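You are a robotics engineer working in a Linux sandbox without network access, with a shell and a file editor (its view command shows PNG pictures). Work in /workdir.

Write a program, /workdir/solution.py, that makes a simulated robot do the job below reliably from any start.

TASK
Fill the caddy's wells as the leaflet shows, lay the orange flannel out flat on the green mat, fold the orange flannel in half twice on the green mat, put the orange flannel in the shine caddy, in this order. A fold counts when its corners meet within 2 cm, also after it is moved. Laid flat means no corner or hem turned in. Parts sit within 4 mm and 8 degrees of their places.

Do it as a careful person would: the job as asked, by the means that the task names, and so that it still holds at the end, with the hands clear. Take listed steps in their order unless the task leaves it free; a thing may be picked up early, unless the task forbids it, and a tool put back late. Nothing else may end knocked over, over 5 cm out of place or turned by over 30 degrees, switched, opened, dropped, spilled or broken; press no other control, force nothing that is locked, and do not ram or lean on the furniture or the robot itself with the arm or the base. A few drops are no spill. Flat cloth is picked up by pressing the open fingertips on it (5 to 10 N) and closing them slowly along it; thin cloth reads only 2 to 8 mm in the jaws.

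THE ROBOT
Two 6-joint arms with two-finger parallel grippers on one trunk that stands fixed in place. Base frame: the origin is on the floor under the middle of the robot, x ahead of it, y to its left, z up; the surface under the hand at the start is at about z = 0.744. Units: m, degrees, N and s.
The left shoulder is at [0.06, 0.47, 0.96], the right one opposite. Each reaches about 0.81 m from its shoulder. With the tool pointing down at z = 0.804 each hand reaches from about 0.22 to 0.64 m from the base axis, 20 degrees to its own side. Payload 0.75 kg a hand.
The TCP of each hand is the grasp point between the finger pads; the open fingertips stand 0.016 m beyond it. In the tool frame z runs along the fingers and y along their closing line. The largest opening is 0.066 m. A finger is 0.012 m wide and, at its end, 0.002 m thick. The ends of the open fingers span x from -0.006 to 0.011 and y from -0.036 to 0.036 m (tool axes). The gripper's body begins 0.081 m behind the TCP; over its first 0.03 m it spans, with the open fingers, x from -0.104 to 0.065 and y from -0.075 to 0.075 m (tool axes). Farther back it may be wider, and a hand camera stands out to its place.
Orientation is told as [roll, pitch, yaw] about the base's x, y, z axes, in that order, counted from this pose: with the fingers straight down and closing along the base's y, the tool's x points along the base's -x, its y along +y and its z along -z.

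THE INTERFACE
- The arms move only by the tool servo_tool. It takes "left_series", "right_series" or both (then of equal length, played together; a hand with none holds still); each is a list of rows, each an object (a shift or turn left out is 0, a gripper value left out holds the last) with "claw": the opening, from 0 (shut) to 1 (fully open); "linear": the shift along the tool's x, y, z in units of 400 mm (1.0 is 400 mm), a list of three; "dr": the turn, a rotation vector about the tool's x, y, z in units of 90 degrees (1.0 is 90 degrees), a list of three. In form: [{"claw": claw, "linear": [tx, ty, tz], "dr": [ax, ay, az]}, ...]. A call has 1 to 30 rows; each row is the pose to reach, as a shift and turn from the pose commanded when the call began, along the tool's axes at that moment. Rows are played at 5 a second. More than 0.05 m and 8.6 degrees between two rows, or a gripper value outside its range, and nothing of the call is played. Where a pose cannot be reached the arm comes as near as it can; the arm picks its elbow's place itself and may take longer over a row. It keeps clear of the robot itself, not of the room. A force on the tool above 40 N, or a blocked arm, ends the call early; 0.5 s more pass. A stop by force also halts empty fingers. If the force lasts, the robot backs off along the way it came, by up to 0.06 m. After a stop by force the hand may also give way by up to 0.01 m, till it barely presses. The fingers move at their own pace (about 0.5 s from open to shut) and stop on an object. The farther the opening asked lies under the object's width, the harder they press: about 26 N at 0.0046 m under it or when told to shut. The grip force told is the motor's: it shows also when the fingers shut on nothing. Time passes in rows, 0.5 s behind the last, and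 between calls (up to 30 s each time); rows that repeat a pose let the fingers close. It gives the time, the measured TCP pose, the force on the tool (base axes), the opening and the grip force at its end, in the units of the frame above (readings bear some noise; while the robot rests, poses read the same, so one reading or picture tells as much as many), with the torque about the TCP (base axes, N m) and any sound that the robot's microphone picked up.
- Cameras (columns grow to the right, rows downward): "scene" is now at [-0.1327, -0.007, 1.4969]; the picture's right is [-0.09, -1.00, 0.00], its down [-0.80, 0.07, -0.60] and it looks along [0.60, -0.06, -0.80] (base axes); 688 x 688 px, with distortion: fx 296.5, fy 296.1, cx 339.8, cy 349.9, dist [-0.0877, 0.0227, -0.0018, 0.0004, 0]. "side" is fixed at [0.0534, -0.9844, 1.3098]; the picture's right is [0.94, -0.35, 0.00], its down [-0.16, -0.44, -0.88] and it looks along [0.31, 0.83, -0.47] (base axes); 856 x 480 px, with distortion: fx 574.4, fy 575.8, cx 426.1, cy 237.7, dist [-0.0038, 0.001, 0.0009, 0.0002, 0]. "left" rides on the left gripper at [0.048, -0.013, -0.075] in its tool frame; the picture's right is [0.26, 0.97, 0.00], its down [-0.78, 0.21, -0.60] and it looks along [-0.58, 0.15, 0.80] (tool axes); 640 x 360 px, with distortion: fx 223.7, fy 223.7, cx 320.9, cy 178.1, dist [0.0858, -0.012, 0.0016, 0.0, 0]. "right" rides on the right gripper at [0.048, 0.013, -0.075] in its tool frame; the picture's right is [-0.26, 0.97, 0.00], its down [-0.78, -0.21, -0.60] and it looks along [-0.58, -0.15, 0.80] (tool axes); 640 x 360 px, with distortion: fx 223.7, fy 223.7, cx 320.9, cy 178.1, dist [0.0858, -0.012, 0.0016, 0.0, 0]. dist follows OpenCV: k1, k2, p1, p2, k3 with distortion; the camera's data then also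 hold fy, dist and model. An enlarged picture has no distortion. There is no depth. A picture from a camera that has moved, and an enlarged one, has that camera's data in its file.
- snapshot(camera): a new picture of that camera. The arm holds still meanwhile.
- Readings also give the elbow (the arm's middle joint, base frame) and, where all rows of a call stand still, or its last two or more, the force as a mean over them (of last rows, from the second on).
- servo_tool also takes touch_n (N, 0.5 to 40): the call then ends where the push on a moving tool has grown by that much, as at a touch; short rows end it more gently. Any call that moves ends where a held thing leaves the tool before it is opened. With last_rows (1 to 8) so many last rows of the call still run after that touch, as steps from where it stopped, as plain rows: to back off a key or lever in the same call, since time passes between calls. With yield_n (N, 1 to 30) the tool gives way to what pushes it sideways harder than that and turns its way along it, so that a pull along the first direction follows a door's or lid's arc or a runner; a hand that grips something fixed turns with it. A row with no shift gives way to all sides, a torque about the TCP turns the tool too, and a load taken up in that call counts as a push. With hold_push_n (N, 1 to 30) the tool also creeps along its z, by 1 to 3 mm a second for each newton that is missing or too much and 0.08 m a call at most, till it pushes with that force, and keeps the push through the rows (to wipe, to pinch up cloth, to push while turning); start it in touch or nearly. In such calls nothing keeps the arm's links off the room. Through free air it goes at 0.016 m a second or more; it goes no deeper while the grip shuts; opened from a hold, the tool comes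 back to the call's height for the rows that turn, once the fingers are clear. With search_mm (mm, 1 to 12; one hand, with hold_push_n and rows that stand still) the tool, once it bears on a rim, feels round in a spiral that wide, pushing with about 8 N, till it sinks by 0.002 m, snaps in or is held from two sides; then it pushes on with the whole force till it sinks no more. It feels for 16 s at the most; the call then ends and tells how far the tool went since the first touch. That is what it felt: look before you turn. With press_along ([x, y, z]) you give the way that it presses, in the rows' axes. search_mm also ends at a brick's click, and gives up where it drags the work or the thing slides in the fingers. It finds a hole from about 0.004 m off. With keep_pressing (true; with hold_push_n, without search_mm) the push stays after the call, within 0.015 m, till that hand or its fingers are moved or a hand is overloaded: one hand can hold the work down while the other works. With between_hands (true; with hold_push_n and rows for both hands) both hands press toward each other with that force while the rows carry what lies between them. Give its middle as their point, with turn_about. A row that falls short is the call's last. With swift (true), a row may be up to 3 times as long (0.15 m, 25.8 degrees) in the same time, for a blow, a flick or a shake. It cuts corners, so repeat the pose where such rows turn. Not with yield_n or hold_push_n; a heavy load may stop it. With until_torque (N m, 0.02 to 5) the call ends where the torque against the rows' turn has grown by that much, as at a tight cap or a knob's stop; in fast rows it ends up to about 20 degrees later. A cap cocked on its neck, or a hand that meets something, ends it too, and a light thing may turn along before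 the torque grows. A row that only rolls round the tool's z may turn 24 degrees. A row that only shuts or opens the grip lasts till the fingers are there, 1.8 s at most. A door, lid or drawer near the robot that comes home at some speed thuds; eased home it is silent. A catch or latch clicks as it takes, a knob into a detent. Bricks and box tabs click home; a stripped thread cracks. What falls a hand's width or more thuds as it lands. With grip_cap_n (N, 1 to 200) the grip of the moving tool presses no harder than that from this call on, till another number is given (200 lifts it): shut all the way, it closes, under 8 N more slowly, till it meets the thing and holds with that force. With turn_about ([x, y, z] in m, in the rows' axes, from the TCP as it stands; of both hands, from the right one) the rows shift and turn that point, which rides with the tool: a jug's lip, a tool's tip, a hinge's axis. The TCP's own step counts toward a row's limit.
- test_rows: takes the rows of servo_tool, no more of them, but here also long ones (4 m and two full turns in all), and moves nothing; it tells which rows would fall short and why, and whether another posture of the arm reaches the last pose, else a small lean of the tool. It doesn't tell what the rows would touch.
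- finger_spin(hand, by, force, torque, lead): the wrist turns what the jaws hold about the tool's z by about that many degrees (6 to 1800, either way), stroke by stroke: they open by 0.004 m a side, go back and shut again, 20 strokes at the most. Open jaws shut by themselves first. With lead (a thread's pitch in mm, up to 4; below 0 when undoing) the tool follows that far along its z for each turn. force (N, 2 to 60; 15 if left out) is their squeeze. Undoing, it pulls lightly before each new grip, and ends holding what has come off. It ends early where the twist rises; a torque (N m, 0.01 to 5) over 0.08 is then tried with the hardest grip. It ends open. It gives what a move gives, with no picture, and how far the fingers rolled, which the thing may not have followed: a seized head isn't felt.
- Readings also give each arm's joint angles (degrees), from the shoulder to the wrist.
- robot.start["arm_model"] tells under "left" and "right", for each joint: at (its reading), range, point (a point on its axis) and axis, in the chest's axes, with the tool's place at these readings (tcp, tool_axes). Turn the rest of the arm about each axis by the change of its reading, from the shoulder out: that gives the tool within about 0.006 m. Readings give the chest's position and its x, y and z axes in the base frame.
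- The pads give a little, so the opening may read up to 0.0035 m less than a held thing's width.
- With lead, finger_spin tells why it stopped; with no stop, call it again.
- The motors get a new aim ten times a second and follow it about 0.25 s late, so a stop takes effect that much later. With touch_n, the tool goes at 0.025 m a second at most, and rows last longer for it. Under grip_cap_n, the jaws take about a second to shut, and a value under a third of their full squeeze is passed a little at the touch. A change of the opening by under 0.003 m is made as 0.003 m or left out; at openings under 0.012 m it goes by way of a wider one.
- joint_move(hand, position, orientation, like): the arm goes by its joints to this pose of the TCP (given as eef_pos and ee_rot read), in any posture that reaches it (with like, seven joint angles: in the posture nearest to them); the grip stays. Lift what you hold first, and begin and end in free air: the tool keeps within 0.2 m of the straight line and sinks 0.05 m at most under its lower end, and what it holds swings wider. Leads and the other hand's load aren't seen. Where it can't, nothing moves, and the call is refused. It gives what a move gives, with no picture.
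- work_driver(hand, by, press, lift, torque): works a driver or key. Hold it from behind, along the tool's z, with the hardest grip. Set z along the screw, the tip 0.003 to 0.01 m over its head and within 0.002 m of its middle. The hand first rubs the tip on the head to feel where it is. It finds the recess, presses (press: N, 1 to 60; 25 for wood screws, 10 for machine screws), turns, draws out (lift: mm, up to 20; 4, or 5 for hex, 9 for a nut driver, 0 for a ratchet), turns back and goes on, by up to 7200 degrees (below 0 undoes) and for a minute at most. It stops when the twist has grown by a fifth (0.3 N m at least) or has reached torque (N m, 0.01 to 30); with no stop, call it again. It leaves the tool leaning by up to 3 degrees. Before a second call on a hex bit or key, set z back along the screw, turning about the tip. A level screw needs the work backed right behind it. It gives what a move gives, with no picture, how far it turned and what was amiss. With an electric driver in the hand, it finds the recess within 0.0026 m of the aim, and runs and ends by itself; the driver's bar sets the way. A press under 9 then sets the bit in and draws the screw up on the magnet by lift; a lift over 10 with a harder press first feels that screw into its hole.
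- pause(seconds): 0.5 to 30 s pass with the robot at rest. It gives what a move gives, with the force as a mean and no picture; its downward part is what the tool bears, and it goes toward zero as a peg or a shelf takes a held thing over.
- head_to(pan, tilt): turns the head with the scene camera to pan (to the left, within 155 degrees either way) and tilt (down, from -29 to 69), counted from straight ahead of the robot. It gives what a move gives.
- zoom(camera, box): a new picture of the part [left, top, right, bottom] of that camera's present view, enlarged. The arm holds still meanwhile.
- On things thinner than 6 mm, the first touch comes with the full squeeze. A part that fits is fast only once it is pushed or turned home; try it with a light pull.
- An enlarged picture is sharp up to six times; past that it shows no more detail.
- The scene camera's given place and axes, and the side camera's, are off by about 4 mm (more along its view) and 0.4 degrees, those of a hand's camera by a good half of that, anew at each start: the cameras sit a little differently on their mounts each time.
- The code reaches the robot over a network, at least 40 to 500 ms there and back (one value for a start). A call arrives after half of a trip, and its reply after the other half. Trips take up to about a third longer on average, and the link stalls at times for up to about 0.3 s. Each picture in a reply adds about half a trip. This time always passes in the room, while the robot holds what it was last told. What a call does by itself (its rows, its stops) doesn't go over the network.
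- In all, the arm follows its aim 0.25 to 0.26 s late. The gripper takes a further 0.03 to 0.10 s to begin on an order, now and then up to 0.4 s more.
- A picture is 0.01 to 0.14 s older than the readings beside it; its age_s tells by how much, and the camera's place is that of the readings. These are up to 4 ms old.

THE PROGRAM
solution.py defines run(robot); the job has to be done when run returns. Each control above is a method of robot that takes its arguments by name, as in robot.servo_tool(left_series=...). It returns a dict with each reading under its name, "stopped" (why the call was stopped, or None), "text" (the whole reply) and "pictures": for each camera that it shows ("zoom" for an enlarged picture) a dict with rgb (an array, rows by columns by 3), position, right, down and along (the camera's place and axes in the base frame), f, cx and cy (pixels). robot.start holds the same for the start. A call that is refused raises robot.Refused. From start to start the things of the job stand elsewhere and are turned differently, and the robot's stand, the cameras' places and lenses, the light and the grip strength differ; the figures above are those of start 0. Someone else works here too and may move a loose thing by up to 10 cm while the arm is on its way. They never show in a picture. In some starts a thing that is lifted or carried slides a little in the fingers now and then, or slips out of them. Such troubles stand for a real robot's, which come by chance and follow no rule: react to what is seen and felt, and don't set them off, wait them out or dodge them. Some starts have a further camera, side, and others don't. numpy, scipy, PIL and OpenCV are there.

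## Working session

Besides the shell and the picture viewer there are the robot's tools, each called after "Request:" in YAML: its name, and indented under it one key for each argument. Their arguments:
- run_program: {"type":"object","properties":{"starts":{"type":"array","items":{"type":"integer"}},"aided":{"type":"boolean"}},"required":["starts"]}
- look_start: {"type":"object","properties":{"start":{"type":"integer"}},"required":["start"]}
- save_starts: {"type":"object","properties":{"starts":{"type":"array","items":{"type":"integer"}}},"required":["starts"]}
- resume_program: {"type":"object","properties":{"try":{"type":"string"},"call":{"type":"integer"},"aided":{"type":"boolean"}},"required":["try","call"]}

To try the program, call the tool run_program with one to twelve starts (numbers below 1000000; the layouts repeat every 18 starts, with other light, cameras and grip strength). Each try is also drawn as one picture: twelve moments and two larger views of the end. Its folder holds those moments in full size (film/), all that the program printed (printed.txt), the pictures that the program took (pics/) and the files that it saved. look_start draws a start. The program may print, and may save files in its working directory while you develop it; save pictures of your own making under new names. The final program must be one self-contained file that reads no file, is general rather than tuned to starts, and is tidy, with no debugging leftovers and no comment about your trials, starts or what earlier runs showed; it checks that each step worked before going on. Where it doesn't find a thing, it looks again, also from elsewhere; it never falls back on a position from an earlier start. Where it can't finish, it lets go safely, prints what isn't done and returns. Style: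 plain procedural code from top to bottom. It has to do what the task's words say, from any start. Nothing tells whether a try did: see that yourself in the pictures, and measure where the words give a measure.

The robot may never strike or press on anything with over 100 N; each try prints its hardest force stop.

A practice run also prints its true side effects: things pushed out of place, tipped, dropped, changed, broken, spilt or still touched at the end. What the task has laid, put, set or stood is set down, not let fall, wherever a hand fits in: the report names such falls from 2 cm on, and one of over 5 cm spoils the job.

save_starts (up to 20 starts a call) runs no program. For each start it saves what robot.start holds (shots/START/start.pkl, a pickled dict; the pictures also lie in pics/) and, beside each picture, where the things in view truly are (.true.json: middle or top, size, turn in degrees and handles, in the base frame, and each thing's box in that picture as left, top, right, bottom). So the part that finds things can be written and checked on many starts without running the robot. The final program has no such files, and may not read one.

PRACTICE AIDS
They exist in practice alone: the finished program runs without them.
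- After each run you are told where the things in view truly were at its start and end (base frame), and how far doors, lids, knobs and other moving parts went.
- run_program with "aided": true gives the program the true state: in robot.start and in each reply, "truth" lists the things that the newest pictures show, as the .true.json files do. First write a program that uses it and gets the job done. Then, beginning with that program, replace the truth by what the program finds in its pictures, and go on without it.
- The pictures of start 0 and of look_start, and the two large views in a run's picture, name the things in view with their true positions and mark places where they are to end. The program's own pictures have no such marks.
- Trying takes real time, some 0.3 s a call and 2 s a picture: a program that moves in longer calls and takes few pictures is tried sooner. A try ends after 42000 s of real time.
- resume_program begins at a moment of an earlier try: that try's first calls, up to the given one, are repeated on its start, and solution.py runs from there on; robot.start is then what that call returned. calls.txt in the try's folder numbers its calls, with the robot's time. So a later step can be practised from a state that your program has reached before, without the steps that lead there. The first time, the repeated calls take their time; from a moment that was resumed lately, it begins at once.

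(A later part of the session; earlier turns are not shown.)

```bash
cd /workdir && ls dev && wc -l dev/*.py
```

```text
10_core.py
20_survey.py
35_flannel.py
40_cloth.py
_cache.py
_state.py
_v.py
base0.py
build.sh
cache.py
corners.py
dbg.py
e1.py
e2.py
e3.py
e4.py
e5.py
e6.py
e7.py
e8.py
load.py
mont.py
obs1.pkl
peeks.py
resume.py
seq.py
sim.py
t1.py
t10.py
t11.py
t12.py
t13.py
t14.py
t15.py
t2.py
t3.py
t4.py
t5.py
t6.py
t7.py
t8.py
t9.py
tips.py
util.py
   427 dev/10_core.py
   342 dev/20_survey.py
   133 dev/35_flannel.py
   307 dev/40_cloth.py
     2 dev/_cache.py
     2 dev/_state.py
     7 dev/_v.py
    91 dev/base0.py
     9 dev/cache.py
    16 dev/corners.py
    87 dev/dbg.py
    30 dev/e1.py
    36 dev/e2.py
    26 dev/e3.py
    69 dev/e4.py
    34 dev/e5.py
    82 dev/e6.py
    29 dev/e7.py
    68 dev/e8.py
    40 dev/load.py
    17 dev/mont.py
    17 dev/peeks.py
     4 dev/resume.py
    14 dev/seq.py
    28 dev/sim.py
    24 dev/t1.py
    24 dev/t10.py
    14 dev/t11.py
    17 dev/t12.py
    14 dev/t13.py
    14 dev/t14.py
     9 dev/t15.py
     7 dev/t2.py
    53 dev/t3.py
    43 dev/t4.py
    28 dev/t5.py
    55 dev/t6.py
     8 dev/t7.py
    14 dev/t8.py
    37 dev/t9.py
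    32 dev/tips.py
    30 dev/util.py
  2340 total
```

```bash
cd /workdir && cat dev/10_core.py
```

```text
"""Fills the shine caddy, lays the flannel flat, folds it twice and puts it in the caddy."""
import math

import cv2
import numpy as np
from scipy.ndimage import gaussian_filter1d, maximum_filter1d
from scipy.optimize import least_squares
from scipy.spatial.transform import Rotation

# ---------------------------------------------------------------- the robot

HANDS = ("left", "right")
SIDE = {"left": 1.0, "right": -1.0}
SHOULDER = {hand: np.array([0.06, 0.47 * SIDE[hand], 0.96]) for hand in HANDS}
UPPER_ARM, FOREARM, WRIST_TO_TCP = 0.3058, 0.300, 0.1997
TIP = 0.016  # the fingertips beyond the TCP
FULL_OPENING = 0.066
JOINT_LOW = np.radians([-170, -85, 14, -150, 12, -165])
JOINT_HIGH = np.radians([170, 79.5, 160, 150, 120, 165])
JOINT_FRICTION = np.array([0.0031, 0.0139, 0.0120, 0.0032, 0.0041, 0.0071])  # rad of command lost to friction
JOINT_SOFTNESS = np.array([0.0, 0.029, 0.030, 0.045, 0.045, 0.056])  # rad of sag per unit of gravity load
PLATFORM_X, PLATFORM_Z = 0.18, 0.83  # front edge and top of the robot's stand
UP = np.array([0.0, 0.0, 1.0])
FINGERS_DOWN = np.diag([-1.0, 1.0, -1.0])

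# What the program knows: the robot, its last readings, its calibration and the places of things.
state = {}


class Trouble(Exception):
    """A step could not be done."""


# ---------------------------------------------------------------- geometry

def unit(v):
    return v / max(np.linalg.norm(v), 1e-12)


def turn(vector):
    return Rotation.from_rotvec(vector).as_matrix()


def turn_between(start, end):
    """The rotation vector, in base axes, that takes one set of axes to another."""
    return Rotation.from_matrix(end @ start.T).as_rotvec()


def at_height(point, z):
    return np.array([point[0], point[1], z])


def heading(angle):
    return np.array([math.cos(angle), math.sin(angle), 0.0])


def bearing(vector):
    return math.atan2(vector[1], vector[0])


def wrapped(angle, period=2 * math.pi):
    return (angle + period / 2) % period - period / 2


def from_frame(frame, points):
    """Base coordinates of points given in a level frame (x, y, yaw)."""
    return np.asarray(points, float) @ turn(UP * frame[2]).T + [frame[0], frame[1], 0.0]


def to_frame(frame, points):
    return (np.asarray(points, float) - [frame[0], frame[1], 0.0]) @ turn(UP * frame[2])


# ---------------------------------------------------------------- kinematics

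def joints_of(hand, position, axes):
    """The six joint angles that give a TCP pose, with the elbow up."""
    reach = position - WRIST_TO_TCP * axes[:, 2] - SHOULDER[hand]
    out, length = unit(at_height(reach, 0.0)), np.linalg.norm(reach)
    across = np.array([-out[1], out[0], 0.0])
    cosine = (UPPER_ARM ** 2 + length ** 2 - FOREARM ** 2) / (2 * UPPER_ARM * length)
    rise = math.atan2(reach[2], reach @ out) + math.acos(min(cosine, 1.0))
    forearm = unit(reach - UPPER_ARM * (math.cos(rise) * out + math.sin(rise) * UP))
    hinge = unit(np.cross(forearm, axes[:, 2]))
    return np.array([
        bearing(out), math.pi / 2 - rise, rise - math.atan2(forearm[2], forearm @ out),
        math.atan2(np.cross(across, hinge) @ forearm, across @ hinge),
        math.acos(np.clip(forearm @ axes[:, 2], -1, 1)),
        math.atan2(np.cross(hinge, axes[:, 1]) @ axes[:, 2], hinge @ axes[:, 1])])


def arm_shape(hand, q):
    """Elbow, wrist, wrist hinge axis and tool axes for six joint angles."""
    out = heading(q[0])
    across = np.array([-out[1], out[0], 0.0])
    elbow = SHOULDER[hand] + UPPER_ARM * (math.sin(q[1]) * out + math.cos(q[1]) * UP)
    forearm = math.sin(q[1] + q[2]) * out + math.cos(q[1] + q[2]) * UP
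    hinge = math.cos(q[3]) * across + math.sin(q[3]) * np.cross(forearm, across)
    z = math.cos(q[4]) * forearm + math.sin(q[4]) * np.cross(hinge, forearm)
    y = math.cos(q[5]) * hinge + math.sin(q[5]) * np.cross(z, hinge)
    return elbow, elbow + FOREARM * forearm, hinge, np.array([np.cross(y, z), y, z]).T


def pose_of(hand, q):
    _, wrist, _, axes = arm_shape(hand, q)
    return wrist + WRIST_TO_TCP * axes[:, 2], axes


def gravity_load(hand, q):
    """The pull of the arm's weight on each joint, as a lever length."""
    elbow, wrist, hinge, axes = arm_shape(hand, q)
    tcp = wrist + WRIST_TO_TCP * axes[:, 2]
    out, shoulder = heading(q[0]), SHOULDER[hand]
    hand_moment = np.cross(tcp - wrist - 0.04 * axes[:, 0], -UP)
    return np.array([0.0, (elbow + tcp - 2 * shoulder) @ out, (0.7 * wrist + 0.3 * tcp - elbow) @ out,
                     hand_moment @ unit(wrist - elbow), hand_moment @ hinge, hand_moment @ axes[:, 2]])


def joint_error(hand, q, errors):
    """How far the joints truly stand beyond their readings."""
    load = gravity_load(hand, q)
    return errors[:6] + errors[6:12] * load + errors[12:18] * np.tanh(load / 0.01)


def true_pose(hand, q, errors):
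    position, axes = pose_of(hand, q + joint_error(hand, q, errors))
    return position + errors[18:21] + axes @ errors[21:24], axes


def readings_for(hand, position, axes):
    """The joint readings at which the tool truly has this pose."""
    errors = state["errors"][hand]
    q = joints_of(hand, position - errors[18:21] - axes @ errors[21:24], axes)
    return q - joint_error(hand, q - errors[:6], errors)


def within_reach(hand, position, axes):
    q = readings_for(hand, position, axes)
    return bool(np.all(q > JOINT_LOW) and np.all(q < JOINT_HIGH))


def tool_axes(facing, lean=np.zeros(3)):
    """Fingers down with the camera looking along a bearing, then the tips swung toward lean (rad)."""
    return turn(np.cross(lean, UP)) @ turn(UP * facing) @ FINGERS_DOWN


def outward(hand, position):
    return unit(at_height(position - SHOULDER[hand], 0.0))


# ---------------------------------------------------------------- moving

def command(name, **arguments):
    reply = getattr(state["robot"], name)(**arguments)
    if "left_eef_pos" in reply:
        state["readings"] = reply
    return reply


def read_pose(hand):
    readings = state["readings"]
    axes = Rotation.from_euler("xyz", readings[hand + "_ee_rot"], degrees=True).as_matrix() @ FINGERS_DOWN
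    return np.array(readings[hand + "_eef_pos"]), axes


def read_joints(hand):
    return joints_of(hand, *read_pose(hand))


def hand_pose(hand):
    """Where the tool truly is."""
    return true_pose(hand, read_joints(hand), state["errors"][hand])


def opening(hand):
    return state["readings"][hand + "_grip_width"]


def motor_aim(hand, q, going):
    """The pose to command so that the soft joints, going this way, come to rest at readings q."""
    return pose_of(hand, q - JOINT_SOFTNESS * gravity_load(hand, q) + JOINT_FRICTION * going + state["trim"][hand])


def play(aims, claws=None, **options):
    """Plays lists of commanded poses, for one hand or both, in one call."""
    series = {}
    for hand, poses in aims.items():
        origin, frame = state["aim"][hand]
        rows = [{"linear": (frame.T @ (position - origin) / 0.4).tolist(),
                 "dr": (frame.T @ turn_between(frame, axes) / (math.pi / 2)).tolist()} for position, axes in poses]
        for row, claw in zip(rows, (claws or {}).get(hand, [])):
            row["claw"] = float(np.clip(claw, 0.0, 1.0))
        series[hand + "_series"] = rows
    reply = command("servo_tool", **series, **options)
    for hand, poses in aims.items():
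        state["aim"][hand] = poses[-1]
        if reply["stopped"]:
            take_stock(hand)
    return reply


def take_stock(hand):
    """Takes the pose that the readings tell as the goal, after a call that ended at a place of its own."""
    state["goal"][hand] = hand_pose(hand)
    state["going"][hand] = np.zeros(6)
    state["aim"][hand] = motor_aim(hand, read_joints(hand), 0.0)


def blend(hand, start, end, share, swing):
    """A pose between two others: on the straight line, or swinging round the shoulder."""
    position = start[0] + share * (end[0] - start[0])
    angle = 0.0
    if swing:
        first, last = start[0] - SHOULDER[hand], end[0] - SHOULDER[hand]
        angle = wrapped(bearing(last) - bearing(first))
        position = SHOULDER[hand] + turn(UP * angle * share) @ (first + share * (turn(-UP * angle) @ last - first))
    between = turn_between(start[1], turn(-UP * angle) @ end[1])
    return position, turn(UP * angle * share) @ turn(between * share) @ start[1]


def follow(paths, step=0.03, swing=False, jaws=None, **options):
    """Takes the hands together through lists of true poses, at most step metres a row.

    With jaws, their opening changes evenly to that width on the way."""
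    aims = {hand: [] for hand in paths}
    for leg in range(len(next(iter(paths.values())))):
        ends = {hand: (state["goal"][hand], path[leg]) for hand, path in paths.items()}
        count = 1
        for hand, (start, end) in ends.items():
            middle = blend(hand, start, end, 0.5, swing)
            for a, b in ((start, middle), (middle, end)):
                count = max(count, math.ceil(2 * np.linalg.norm(b[0] - a[0]) / step - 1e-6),
                            math.ceil(2 * np.linalg.norm(turn_between(a[1], b[1])) / 0.11))
        for hand, (start, end) in ends.items():
            last = readings_for(hand, *start)
            for row in range(1, count + 1):
                q = readings_for(hand, *blend(hand, start, end, row / count, swing))
                state["going"][hand] = np.clip(state["going"][hand] + (q - last) / 0.002, -1, 1)
                aims[hand].append(motor_aim(hand, q, state["going"][hand]))
                last = q
            state["goal"][hand] = end
    aims = short_rows(aims)
    rows = len(next(iter(aims.values())))
    claws = {} if jaws is None else {hand: claw_ramp(hand, jaws, rows) for hand in aims}
    for first in range(0, rows, 30):
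        reply = play({hand: poses[first:first + 30] for hand, poses in aims.items()},
                     {hand: ramp[first:first + 30] for hand, ramp in claws.items()}, **options)
        if reply["stopped"]:
            break
    return reply


def claw_ramp(hand, width, rows):
    return np.linspace(opening(hand), width, rows + 1)[1:] / FULL_OPENING


def short_rows(aims):
    """Splits the rows that would be too long to be played."""
    split = {hand: [] for hand in aims}
    for row in range(len(next(iter(aims.values())))):
        ends = {hand: (poses[row - 1] if row else state["aim"][hand], poses[row]) for hand, poses in aims.items()}
        count = math.ceil(max(max(np.linalg.norm(b[0] - a[0]) / 0.049, np.linalg.norm(turn_between(a[1], b[1])) / 0.147,
                                  1.0) for a, b in ends.values()))
        for hand, (start, end) in ends.items():
            split[hand] += [blend(hand, start, end, (k + 1) / count, False) for k in range(count)]
    return split


def move(hand, position, axes=None, **options):
    return follow({hand: [(position, state["goal"][hand][1] if axes is None else axes)]}, **options)


def settle(hands, tolerance=0.001, tries=4):
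    """Nudges the joints until the hands rest at their goals."""
    for _ in range(tries):
        aims = {}
        for hand in hands:
            if np.linalg.norm(hand_pose(hand)[0] - state["goal"][hand][0]) > tolerance:
                wanted = readings_for(hand, *state["goal"][hand])
                miss = wanted - read_joints(hand)
                miss[np.abs(miss) < 0.0006] = 0.0
                reverse = miss * state["going"][hand] < 0
                state["trim"][hand] = np.clip(state["trim"][hand] + np.where(reverse, 0.5, 1.0) * miss, -0.04, 0.04)
                state["going"][hand] = np.where(miss != 0, np.sign(miss) * np.where(reverse, 0.7, 1.0),
                                                state["going"][hand])
                aims[hand] = [motor_aim(hand, wanted, state["going"][hand])]
        if not aims:
            break
        play(short_rows(aims))


def set_jaws(widths, rows=1, **options):
    """Opens or closes the jaws of some hands to the given widths, over so many rows."""
    claws = {hand: claw_ramp(hand, width, rows) for hand, width in widths.items()}
    return play({hand: [state["aim"][hand]] * rows for hand in widths}, claws, **options)


def reset_aim(hand):
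    """Commands the present goal outright, so that the commanded pose is known again. Only in free air."""
    state["trim"][hand] = np.zeros(6)
    position, axes = motor_aim(hand, readings_for(hand, *state["goal"][hand]), state["going"][hand])
    angles = Rotation.from_matrix(axes @ FINGERS_DOWN).as_euler("xyz", degrees=True)
    try:
        command("joint_move", hand=hand, position=position.tolist(), orientation=angles.tolist(),
                like=state["readings"][hand + "_joint angles"])
        state["aim"][hand] = (position, axes)
    except state["robot"].Refused:
        take_stock(hand)


def park(hands):
    """Lifts the hands and swings them aside, out of the scene camera's view of the bench."""
    paths = {}
    for hand in hands:
        position, axes = state["goal"][hand]
        out = outward(hand, position)
        span = min((position - SHOULDER[hand]) @ out, 0.4)
        facing = math.radians(35) * SIDE[hand]
        paths[hand] = [(at_height(SHOULDER[hand] + span * out, 1.0), tool_axes(bearing(out))),
                       (at_height(SHOULDER[hand] + 0.27 * heading(facing), 1.06), tool_axes(facing))]
    follow(paths, step=0.04, swing=True)


# ---------------------------------------------------------------- cameras

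def camera_axes(view):
    return np.array([view["right"], view["down"], view["along"]]).T


def placed(view, position, axes):
    return dict(view, position=position, right=axes[:, 0], down=axes[:, 1], along=axes[:, 2])


def project(view, points):
    local = (np.asarray(points, float) - view["position"]) @ camera_axes(view)
    depth = np.maximum(local[..., 2], 1e-3)
    x, y = np.clip(local[..., 0] / depth, -2, 2), np.clip(local[..., 1] / depth, -2, 2)
    k1, k2, p1, p2, k3 = view.get("dist", np.zeros(5))
    r2 = x * x + y * y
    scale = 1 + r2 * (k1 + r2 * (k2 + r2 * k3))
    u = x * scale + 2 * p1 * x * y + p2 * (r2 + 2 * x * x)
    v = y * scale + p1 * (r2 + 2 * y * y) + 2 * p2 * x * y
    return np.stack([view["f"] * u + view["cx"], view.get("fy", view["f"]) * v + view["cy"]], -1)


def sight_lines(view, pixels):
    matrix = np.array([[view["f"], 0, view["cx"]], [0, view.get("fy", view["f"]), view["cy"]], [0, 0, 1]])
    flat = cv2.undistortPoints(np.array(pixels, float).reshape(-1, 1, 2), matrix,
                               np.array(view.get("dist", np.zeros(5)), float))[:, 0]
    return np.c_[flat, np.ones(len(flat))] @ camera_axes(view).T


def on_level(view, pixels, z):
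    """Where the lines of sight through pixels meet a level plane."""
    lines = sight_lines(view, pixels)
    return view["position"] + lines * ((z - view["position"][2]) / lines[:, 2])[:, None]


def sample(image, pixels):
    """Values of a picture at pixels; zero outside it."""
    shape = pixels.shape[:-1]
    flat = pixels.reshape(-1, 2).astype(np.float32)
    grid = np.resize(flat, (-(-max(len(flat), 1) // 1024), 1024, 2))
    values = cv2.remap(image, grid, None, cv2.INTER_LINEAR)
    return values.reshape((-1,) + image.shape[2:])[:len(flat)].reshape(shape + image.shape[2:])


def level_grid(low, high, cell, z):
    xs, ys = np.meshgrid(np.arange(low[0], high[0], cell), np.arange(low[1], high[1], cell), indexing="ij")
    return np.stack([xs, ys, np.full_like(xs, z)], -1)


def corrected_scene(view, errors):
    return placed(view, view["position"] + errors[:3], turn(errors[3:6]) @ camera_axes(view))


def scene_view():
    view = command("snapshot", camera="scene")["pictures"]["scene"]
    state["lens"] = view
    return corrected_scene(view, state["scene errors"])


def scene_zoom(points):
    """An enlarged picture from the scene camera that holds these points."""
    pixels = project(corrected_scene(state["lens"], state["scene errors"]), points)
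    size = np.array(state["lens"]["rgb"].shape[1::-1], float)
    half = min(max(np.ptp(pixels, axis=0).max() / 2, size[0] / 12), size.min() / 2)
    middle = np.clip((pixels.min(0) + pixels.max(0)) / 2, half, size - half)
    view = command("zoom", camera="scene", box=np.r_[middle - half, middle + half].tolist())["pictures"]["zoom"]
    return corrected_scene(view, state["scene errors"])


def corrected_hand(view, errors):
    position, axes = true_pose(view["hand"], view["joints"], errors)
    mount, mount_axes = state["mount"][view["hand"]]
    mount, mount_axes = mount + errors[24:27], turn(errors[27:30]) @ mount_axes
    return dict(placed(view, position + axes @ mount, axes @ mount_axes), mount=(mount, mount_axes),
                tool=(position, axes))


def in_tool_frame(view):
    return placed(view, *view["mount"])


def hand_view(hand, box=None):
    """A picture from a hand's camera, or an enlarged part of it."""
    if box is None:
        view = command("snapshot", camera=hand)["pictures"][hand]
    else:
        view = command("zoom", camera=hand, box=[float(v) for v in box])["pictures"]["zoom"]
    mount, mount_axes = state["mount"][hand]
    axes = Rotation.from_matrix(camera_axes(view) @ mount_axes.T).as_matrix()
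    view = dict(view, hand=hand, opening=opening(hand), joints=joints_of(hand, view["position"] - axes @ mount, axes))
    return corrected_hand(view, state["errors"][hand])


def begin(robot):
    state.update(robot=robot, readings=robot.start, lens=robot.start["pictures"]["scene"], goal={}, going={}, aim={},
                 mount={}, errors={hand: np.zeros(30) for hand in HANDS}, trim={hand: np.zeros(6) for hand in HANDS})
    state["scene errors"] = np.zeros(6)
    for hand in HANDS:
        view, (position, axes) = robot.start["pictures"][hand], read_pose(hand)
        state["mount"][hand] = (axes.T @ (view["position"] - position),
                                Rotation.from_matrix(axes.T @ camera_axes(view)).as_matrix())
        take_stock(hand)
        reset_aim(hand)
```

```bash
cd /workdir && cat dev/20_survey.py
```

```text
# ---------------------------------------------------------------- the mat and the caddy

BENCH_Z, MAT_Z, TRAY_Z, DECK_Z, WALL_Z = 0.740, 0.744, 0.746, 0.759, 0.770
MAT_HALF = 0.18
CADDY_HALF = np.array([0.1475, 0.125])
DECK_BACK = -0.06  # where the deck with the wells meets the tray, along the caddy
WELLS = np.array([[-0.1025, 0.083], [-0.1025, 0.020], [-0.1025, -0.037], [-0.1025, -0.095]])
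WELL_RADII = np.array([0.029, 0.015, 0.023, 0.0175])
BENCH_LOW, BENCH_HIGH = (0.17, -0.75), (0.85, 0.80)  # the part of the bench that is searched


def log_colours(view, blur=0.8):
    return np.log(cv2.GaussianBlur(view["rgb"].astype(np.float32), (0, 0), blur) + 6)


def patches(mask, smallest):
    """The connected parts of a mask, largest first."""
    count, labels, stats, _ = cv2.connectedComponentsWithStats(mask.astype(np.uint8), connectivity=4)
    order = sorted(range(1, count), key=lambda k: -stats[k, cv2.CC_STAT_AREA])
    return [labels == k for k in order if stats[k, cv2.CC_STAT_AREA] >= smallest]


def opened(mask, size):
    kernel = cv2.getStructuringElement(cv2.MORPH_ELLIPSE, (size, size))
    return cv2.morphologyEx(mask.astype(np.uint8), cv2.MORPH_OPEN, kernel) > 0


def filled(mask):
    outlines, _ = cv2.findContours(mask.astype(np.uint8), cv2.RETR_EXTERNAL, cv2.CHAIN_APPROX_SIMPLE)
    return cv2.drawContours(np.zeros(mask.shape, np.uint8), outlines, -1, 1, cv2.FILLED) > 0


def bench_colour(colours):
    """The most common pale, nearly grey colour among these."""
    colours = colours.reshape(-1, 3)
    grey = colours[(np.ptp(colours, axis=1) < 0.3) & (colours.mean(1) > np.median(colours.mean(1)) - 0.1)]
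    return np.median(grey, axis=0)


def spot_mat(view):
    """The rough frame of the mat: a dark green square of the right size, whose near edge may be hidden."""
    cell = 0.003
    grid = level_grid(BENCH_LOW, BENCH_HIGH, cell, MAT_Z)
    colours = sample(log_colours(view), project(view, grid))
    tint = colours - bench_colour(colours)
    green = tint[..., 1] - (tint[..., 0] + tint[..., 2]) / 2
    for patch in patches(opened((tint.mean(-1) < -0.25) & (green > 0.045), 5), 0.05 / cell ** 2):
        points = grid[patch]
        yaw = wrapped(math.radians(cv2.minAreaRect(points[:, :2].astype(np.float32))[2]), math.pi / 2)
        low, high = np.percentile(to_frame((0, 0, yaw), points), [0.5, 99.5], axis=0)
        if abs(high[1] - low[1] - 2 * MAT_HALF) < 0.04:
            middle = from_frame((0, 0, yaw), [high[0] - MAT_HALF, (low[1] + high[1]) / 2, 0])
            return np.array([middle[0], middle[1], yaw])
    return None


def spot_caddy(view):
    """The rough frame of the caddy, from the green floors of its wells in the wood."""
    cell = 0.002
    grid = level_grid(BENCH_LOW, BENCH_HIGH, cell, DECK_Z)
    colours = sample(log_colours(view, 0.5), project(view, grid))
    tint = colours - bench_colour(colours)
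    wood = tint[..., 0] - tint[..., 1] > 0.15
    felt = opened(tint[..., 1] - (tint[..., 0] + tint[..., 2]) / 2 > 0.12, 3)
    holes = [grid[patch].mean(0) for patch in patches(felt, 20) if patch.sum() < 0.003 / cell ** 2]
    outline = np.array([[x, y, 0] for x in np.linspace(-0.05, 0.13, 6) for y in np.linspace(-0.11, 0.11, 6)])
    rim = np.array([heading(angle) for angle in np.linspace(0, 2 * math.pi, 12, endpoint=False)])
    inner = np.concatenate([np.r_[well, 0] + 0.35 * radius * rim for well, radius in zip(WELLS, WELL_RADII)])
    outer = np.concatenate([np.r_[well, 0] + (radius + 0.006) * rim for well, radius in zip(WELLS, WELL_RADII)])
    best, found = 2.2, None
    for first, second in ((0, 2), (0, 3), (1, 3)):
        for a in holes:
            for b in holes:
                if abs(np.linalg.norm(a - b) - np.linalg.norm(WELLS[first] - WELLS[second])) < 0.01:
                    yaw = wrapped(bearing(a - b) - math.pi / 2)
                    middle = (a + b) / 2 - from_frame((0, 0, yaw), np.r_[(WELLS[first] + WELLS[second]) / 2, 0])
                    frame = np.array([middle[0], middle[1], yaw])
                    shares = [sample(wood.astype(np.float32), (from_frame(frame, part)[:, 1::-1] - BENCH_LOW[::-1])
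                                     / cell).mean() for part in (outline, outer, inner)]
                    score = shares[0] + shares[1] + 1 - shares[2]
                    if score > best:
                        best, found = score, frame
    return found


def box_outline(view, frame, half, top, count):
    """Points and outward normals, in its frame, along the outline that a low box shows against the bench."""
    eye = to_frame(frame, view["position"])
    points, normals = [], []
    for axis, sign in ((0, 1), (0, -1), (1, 1), (1, -1)):
        side = np.zeros((count, 3))
        side[:, axis] = sign * half[axis]
        side[:, 1 - axis] = np.linspace(-0.94, 0.94, count) * half[1 - axis]
        side[:, 2] = BENCH_Z if sign * eye[axis] > half[axis] else top(side)
        points.append(side)
        normals.append(np.tile(sign * np.eye(3)[axis], (count, 1)))
    return np.concatenate(points), np.concatenate(normals)


def ring(radius, count):
    normals = np.array([heading(angle) for angle in np.linspace(0, 2 * math.pi, count, endpoint=False)])
    return radius * normals, normals


def well_outlines(numbers):
    rings = [ring(WELL_RADII[k], 28) for k in numbers]
    return (np.concatenate([points + np.r_[WELLS[k], DECK_Z] for k, (points, _) in zip(numbers, rings)]),
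            np.concatenate([normals for _, normals in rings]))


# Points that enclose a finger, in tool axes, with y counted outward from its gripping face.
FINGER = np.array([[0.0095, -0.0015, 0.017], [-0.003, -0.0015, 0.017], [0.0095, 0.004, 0.017], [0.019, 0.026, -0.030],
                   [0.027, 0.025, -0.046], [0.025, 0.026, -0.058], [0.024, -0.001, -0.050], [-0.024, -0.001, -0.056],
                   [-0.024, 0.045, -0.060], [0.010, 0.045, -0.060]])


def free_of_fingers(view):
    """A mask of the pixels that the camera's own hand does not cover."""
    mask = np.ones(view["rgb"].shape[:2], np.float32)
    mask[:2], mask[-2:], mask[:, :2], mask[:, -2:] = 0, 0, 0, 0
    if "hand" in view:
        for sign in (1, -1):
            pixels = project(in_tool_frame(view), (FINGER + [0, view["opening"] / 2, 0]) * [1, sign, 1])
            cv2.fillConvexPoly(mask, cv2.convexHull(np.round(pixels).astype(np.int32)), 0)
    return mask


def find_edges(view, points, normals, reach, strength, free, tangents=None):
    """Searches across each outline point for its edge. Gives the points found, their pixels and pixel normals."""
    colours = view.setdefault("colours", None)
    if colours is None:
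        colours = view["colours"] = log_colours(view)
    tangents = np.cross(normals, UP) if tangents is None else tangents
    pixels = project(view, points)
    along = project(view, points + 0.0005 * tangents) - pixels
    across = along[:, ::-1] * [-1, 1] / (np.linalg.norm(along, axis=1, keepdims=True) + 1e-9)
    across *= np.sign(((project(view, points + 0.0005 * normals) - pixels) * across).sum(1, keepdims=True))
    offsets = np.arange(-reach - 2.0, reach + 2.1, 0.5)
    line = pixels[:, None] + offsets[None, :, None] * across[:, None]
    values, usable = sample(colours, line), sample(free, line) > 0.99
    usable = usable[:, :-8] & usable[:, 8:]
    scores = strength(values[:, :-8], values[:, 8:]) * usable
    steps = np.linalg.norm(np.exp(values[:, 5:-3]) - np.exp(values[:, 3:-5]), axis=-1) * (scores > 0)
    best = (steps * scores)[:, 1:-1].argmax(1) + 1
    before, peak, after = (steps[np.arange(len(points)), best + k] for k in (-1, 0, 1))
    shift = offsets[4:-4][best] + 0.25 * (before - after) / np.minimum(before - 2 * peak + after, -1e-6)
    ahead = (points - view["position"]) @ view["along"] > 0.02
    good = ahead & (np.minimum(before, after) > 0) & (peak >= np.maximum(before, after)) & usable[:, len(offsets) // 2 - 4]
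    return good, (pixels + shift[:, None] * across)[good], across[good]


def edge_misses(view, points, pixels, normals):
    return ((project(view, points) - pixels) * normals).sum(1)


def mat_edges(view, frame, reach, free):
    inside = project(view, from_frame(frame, level_grid((-0.14, -0.14), (0.15, 0.15), 0.01, MAT_Z).reshape(-1, 3)))
    inside = inside[sample(free, inside) > 0.99]
    if len(inside) < 10:
        return np.zeros((0, 3)), np.zeros((0, 2)), np.zeros((0, 2))
    mat = np.median(sample(log_colours(view), inside), axis=0)

    def strength(inner, outer):
        tint = inner - mat
        like_mat = (np.ptp(tint, axis=-1) < 0.14) & (np.abs(tint.mean(-1)) < 0.5)
        step = outer - inner
        return np.clip(step.mean(-1) - 0.12, 0, 0.3) * like_mat * (np.ptp(step, axis=-1) < 0.4)

    points, normals = box_outline(view, frame, (MAT_HALF, MAT_HALF), lambda side: MAT_Z, 36)
    shown = from_frame(frame, points)[:, 0] > hidden_before(view)
    points, normals = points[shown], normals[shown]
    good, pixels, across = find_edges(view, from_frame(frame, points), from_frame((0, 0, frame[2]), normals), reach,
                                      strength, free)
    return points[good], pixels, across


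def hidden_before(view):
    """The bench nearer than this x is hidden from the camera by the robot's stand."""
    eye = view["position"]
    beyond = (PLATFORM_X - eye[0]) * (PLATFORM_Z - BENCH_Z) / max(eye[2] - PLATFORM_Z, 0.01)
    return PLATFORM_X + max(beyond, 0.0) + 0.012


def caddy_edges(view, frame, reach, free, wells):
    def wood_to_bench(inner, outer):
        step = outer - inner
        return np.clip(step[..., 2] - step[..., 0] - 0.25, 0, 0.4) * (step[..., 2] > 0.1)

    def well_to_wood(inner, outer):
        return np.clip(outer[..., 0] - inner[..., 0] - 0.15, 0, 0.4) * (outer[..., 0] - outer[..., 2] > 0.25)

    parts = [(box_outline(view, frame, CADDY_HALF, lambda side: np.where(side[:, 0] > DECK_BACK, WALL_Z, DECK_Z), 26),
              wood_to_bench)]
    if wells:
        parts.append((well_outlines(wells), well_to_wood))
    found = []
    for (points, normals), strength in parts:
        good, pixels, across = find_edges(view, from_frame(frame, points), from_frame((0, 0, frame[2]), normals),
                                          reach, strength, free)
        found.append((points[good], pixels, across))
    return [np.concatenate(column) for column in zip(*found)]


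def corners_of(frame, half, z):
    return from_frame(frame, [[a * half[0], b * half[1], z] for a, b in ((1, 1), (-1, 1), (-1, -1), (1, -1))])


def survey():
    """Finds the mat and the caddy, and from their shapes the errors of the scene camera's given place."""
    for attempt in range(3):
        view = scene_view()
        mat, caddy = spot_mat(view), spot_caddy(view)
        if mat is not None and caddy is not None:
            break
        command("head_to", pan=(-12.0, 12.0, 0.0)[attempt], tilt=55.0)
    else:
        raise Trouble("the mat or the caddy was not found")
    views = [scene_zoom(corners_of(mat, (MAT_HALF + 0.03, MAT_HALF + 0.03), MAT_Z)),
             scene_zoom(corners_of(caddy, CADDY_HALF + 0.03, DECK_Z))]
    fit_survey(views, mat, caddy)


def fit_survey(views, mat, caddy):
    spread = np.r_[[0.005] * 3, [0.007] * 3]
    guess = np.r_[np.zeros(6), mat, caddy]
    for reach in (22, 10, 5, 4):
        marks = []
        for view in views:
            seen, free = corrected_scene(view, guess[:6]), free_of_fingers(view)
            marks.append((view, mat_edges(seen, guess[6:9], reach, free),
                          caddy_edges(seen, guess[9:], reach, free, range(4) if reach < 20 else ())))

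        def misses(x):
            return np.concatenate([edge_misses(corrected_scene(view, x[:6]), from_frame(frame, points), pixels, normals)
                                   for view, *both in marks
                                   for frame, (points, pixels, normals) in zip((x[6:9], x[9:]), both)]
                                  + [3 * x[:6] / spread])

        fit = least_squares(misses, guess, loss="soft_l1", f_scale=max(0.7, reach / 8), x_scale=0.005)
        guess = fit.x
    state["scene errors"], state["mat"], state["caddy"] = guess[:6], guess[6:9], guess[9:]
    return fit.fun[:-6]


# ---------------------------------------------------------------- calibrating the arms

# Poses from which each hand's camera sees the mat and the caddy: x and y from the mat's middle, z, facing, lean.
LOOKOUTS = {
    "left": [(0.03, 0.30, 0.92, -10, 0), (-0.11, 0.32, 0.93, -40, 5), (0.0, 0.15, 0.89, -100, 10),
             (-0.03, 0.12, 0.90, -70, 5), (-0.20, 0.15, 0.91, -80, 25), (0.03, -0.08, 0.92, -60, 25),
             (-0.10, -0.07, 0.95, -30, 10), (-0.11, 0.01, 0.89, 30, 30)],
    "right": [(-0.10, -0.38, 0.89, 30, -5), (0.05, -0.41, 0.91, 110, 25), (-0.14, -0.16, 0.89, 100, 0),
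              (0.0, 0.0, 0.90, 110, 10), (-0.07, -0.10, 0.89, 50, 10), (-0.03, 0.02, 0.94, 10, 0),
              (-0.03, 0.0, 0.90, -35, 10), (-0.12, -0.19, 0.89, -20, 25)]}


def lookout(hand, x, y, z, facing, lean):
    position = from_frame(state["mat"], [x, y, z])
    position[0] = max(position[0], PLATFORM_X + 0.05)
    out = outward(hand, position)
    axes = tool_axes(state["mat"][2] + math.radians(facing), out * math.radians(lean))
    for _ in range(30):
        if not within_reach(hand, position + 0.02 * out, axes):
            position = position - 0.01 * out
    return position, axes


# The outline of each open fingertip as the right hand's camera sees it, in the plane of the tips (tool x and y).
TIP_OUTLINES = ([(0.0028, 0.0454), (0.0074, 0.0333), (0.0073, 0.0319), (-0.0025, 0.0317), (-0.0161, 0.0363)],
                [(0.0030, -0.0513), (0.0073, -0.0349), (0.0073, -0.0334), (-0.0020, -0.0332), (-0.0139, -0.0410)])


def tip_edges(view, reach):
    """Edge marks on the open fingertips, which show how the camera sits on its mount."""
    def dark_to_light(inner, outer):
        return np.clip((outer - inner).mean(-1) - 0.4, 0, 0.3)

    points, normals = [], []
    for outline in TIP_OUTLINES:
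        corners = np.array([[x, -y * SIDE[view["hand"]], TIP] for x, y in outline])
        inside = corners[[0, 2, 3, 4]].mean(0) + [0, 0.003 * np.sign(corners[0, 1]), 0]
        for a, b in ((0, 1), (2, 3), (3, 4)):
            normal = unit(np.cross(corners[b] - corners[a], UP))
            for share in np.linspace(0.25, 0.75, 4):
                points.append(corners[a] + share * (corners[b] - corners[a]))
                normals.append(normal * np.sign(normal @ (points[-1] - inside)))
    points = np.array(points)
    good, pixels, across = find_edges(in_tool_frame(view), points, np.array(normals), reach, dark_to_light,
                                      np.ones(view["rgb"].shape[:2], np.float32))
    return points[good], pixels, across


# Expected sizes of: joint offsets, give under load, backlash, shift of the arm's foot, of the tool, of the camera,
# and turn of the camera.
ERROR_SPREAD = np.r_[[0.03] * 6, 1e-4, 0.01, 0.01, 0.03, 0.03, 0.03, [1e-4] * 3, [0.004] * 3, [0.004] * 3, [0.001] * 3,
                     [0.0025] * 3, [0.003] * 3]


def fit_arm(views):
    """The errors of an arm's readings, from its camera's views of the mat, the caddy and its own fingertips."""
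    guess = np.zeros(30)
    for reach in (34, 22, 12, 7, 4, 3):
        marks = []
        for view in views:
            seen = corrected_hand(view, guess * ERROR_SPREAD)
            free = free_of_fingers(seen)
            mat, caddy = mat_edges(seen, state["mat"], reach, free), caddy_edges(seen, state["caddy"], reach, free,
                                                                                 range(4) if reach < 8 else ())
            marks.append((view, (np.r_[from_frame(state["mat"], mat[0]), from_frame(state["caddy"], caddy[0])],
                                 np.r_[mat[1], caddy[1]], np.r_[mat[2], caddy[2]]), tip_edges(seen, min(reach, 9))))

        def misses(x):
            rows = [2 * x]
            for view, bench, tips in marks:
                seen = corrected_hand(view, x * ERROR_SPREAD)
                rows += [edge_misses(seen, *bench), edge_misses(in_tool_frame(seen), *tips)]
            return np.concatenate(rows)

        fit = least_squares(misses, guess, loss="soft_l1" if reach > 20 else "cauchy", f_scale=max(1.5, reach / 5),
                            ftol=1e-4, max_nfev=25)
        guess = fit.x
    return guess * ERROR_SPREAD, fit.fun[30:]


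def calibrate(hand):
    """Shows the mat and the caddy to a hand's camera from several poses and learns where the hand truly is."""
    views = []
    for attempt in range(3):
        for number, (x, y, z, facing, lean) in enumerate(LOOKOUTS[hand]):
            position, axes = lookout(hand, x, y, z + 0.02 * attempt, facing + 7 * attempt, lean)
            if number == 0:
                move(hand, at_height(position, 1.0), axes, step=0.045, swing=True)
            move(hand, position, axes, step=0.04, swing=True)
            views.append(hand_view(hand))
        errors, misses = fit_arm(views)
        if np.sum(np.abs(misses) < 1.5) > max(0.7 * len(misses), 45 * len(views)):
            state["errors"][hand] = errors
            state["goal"][hand] = hand_pose(hand)
            return
    raise Trouble(f"the {hand} hand's camera did not see the mat well enough")
```

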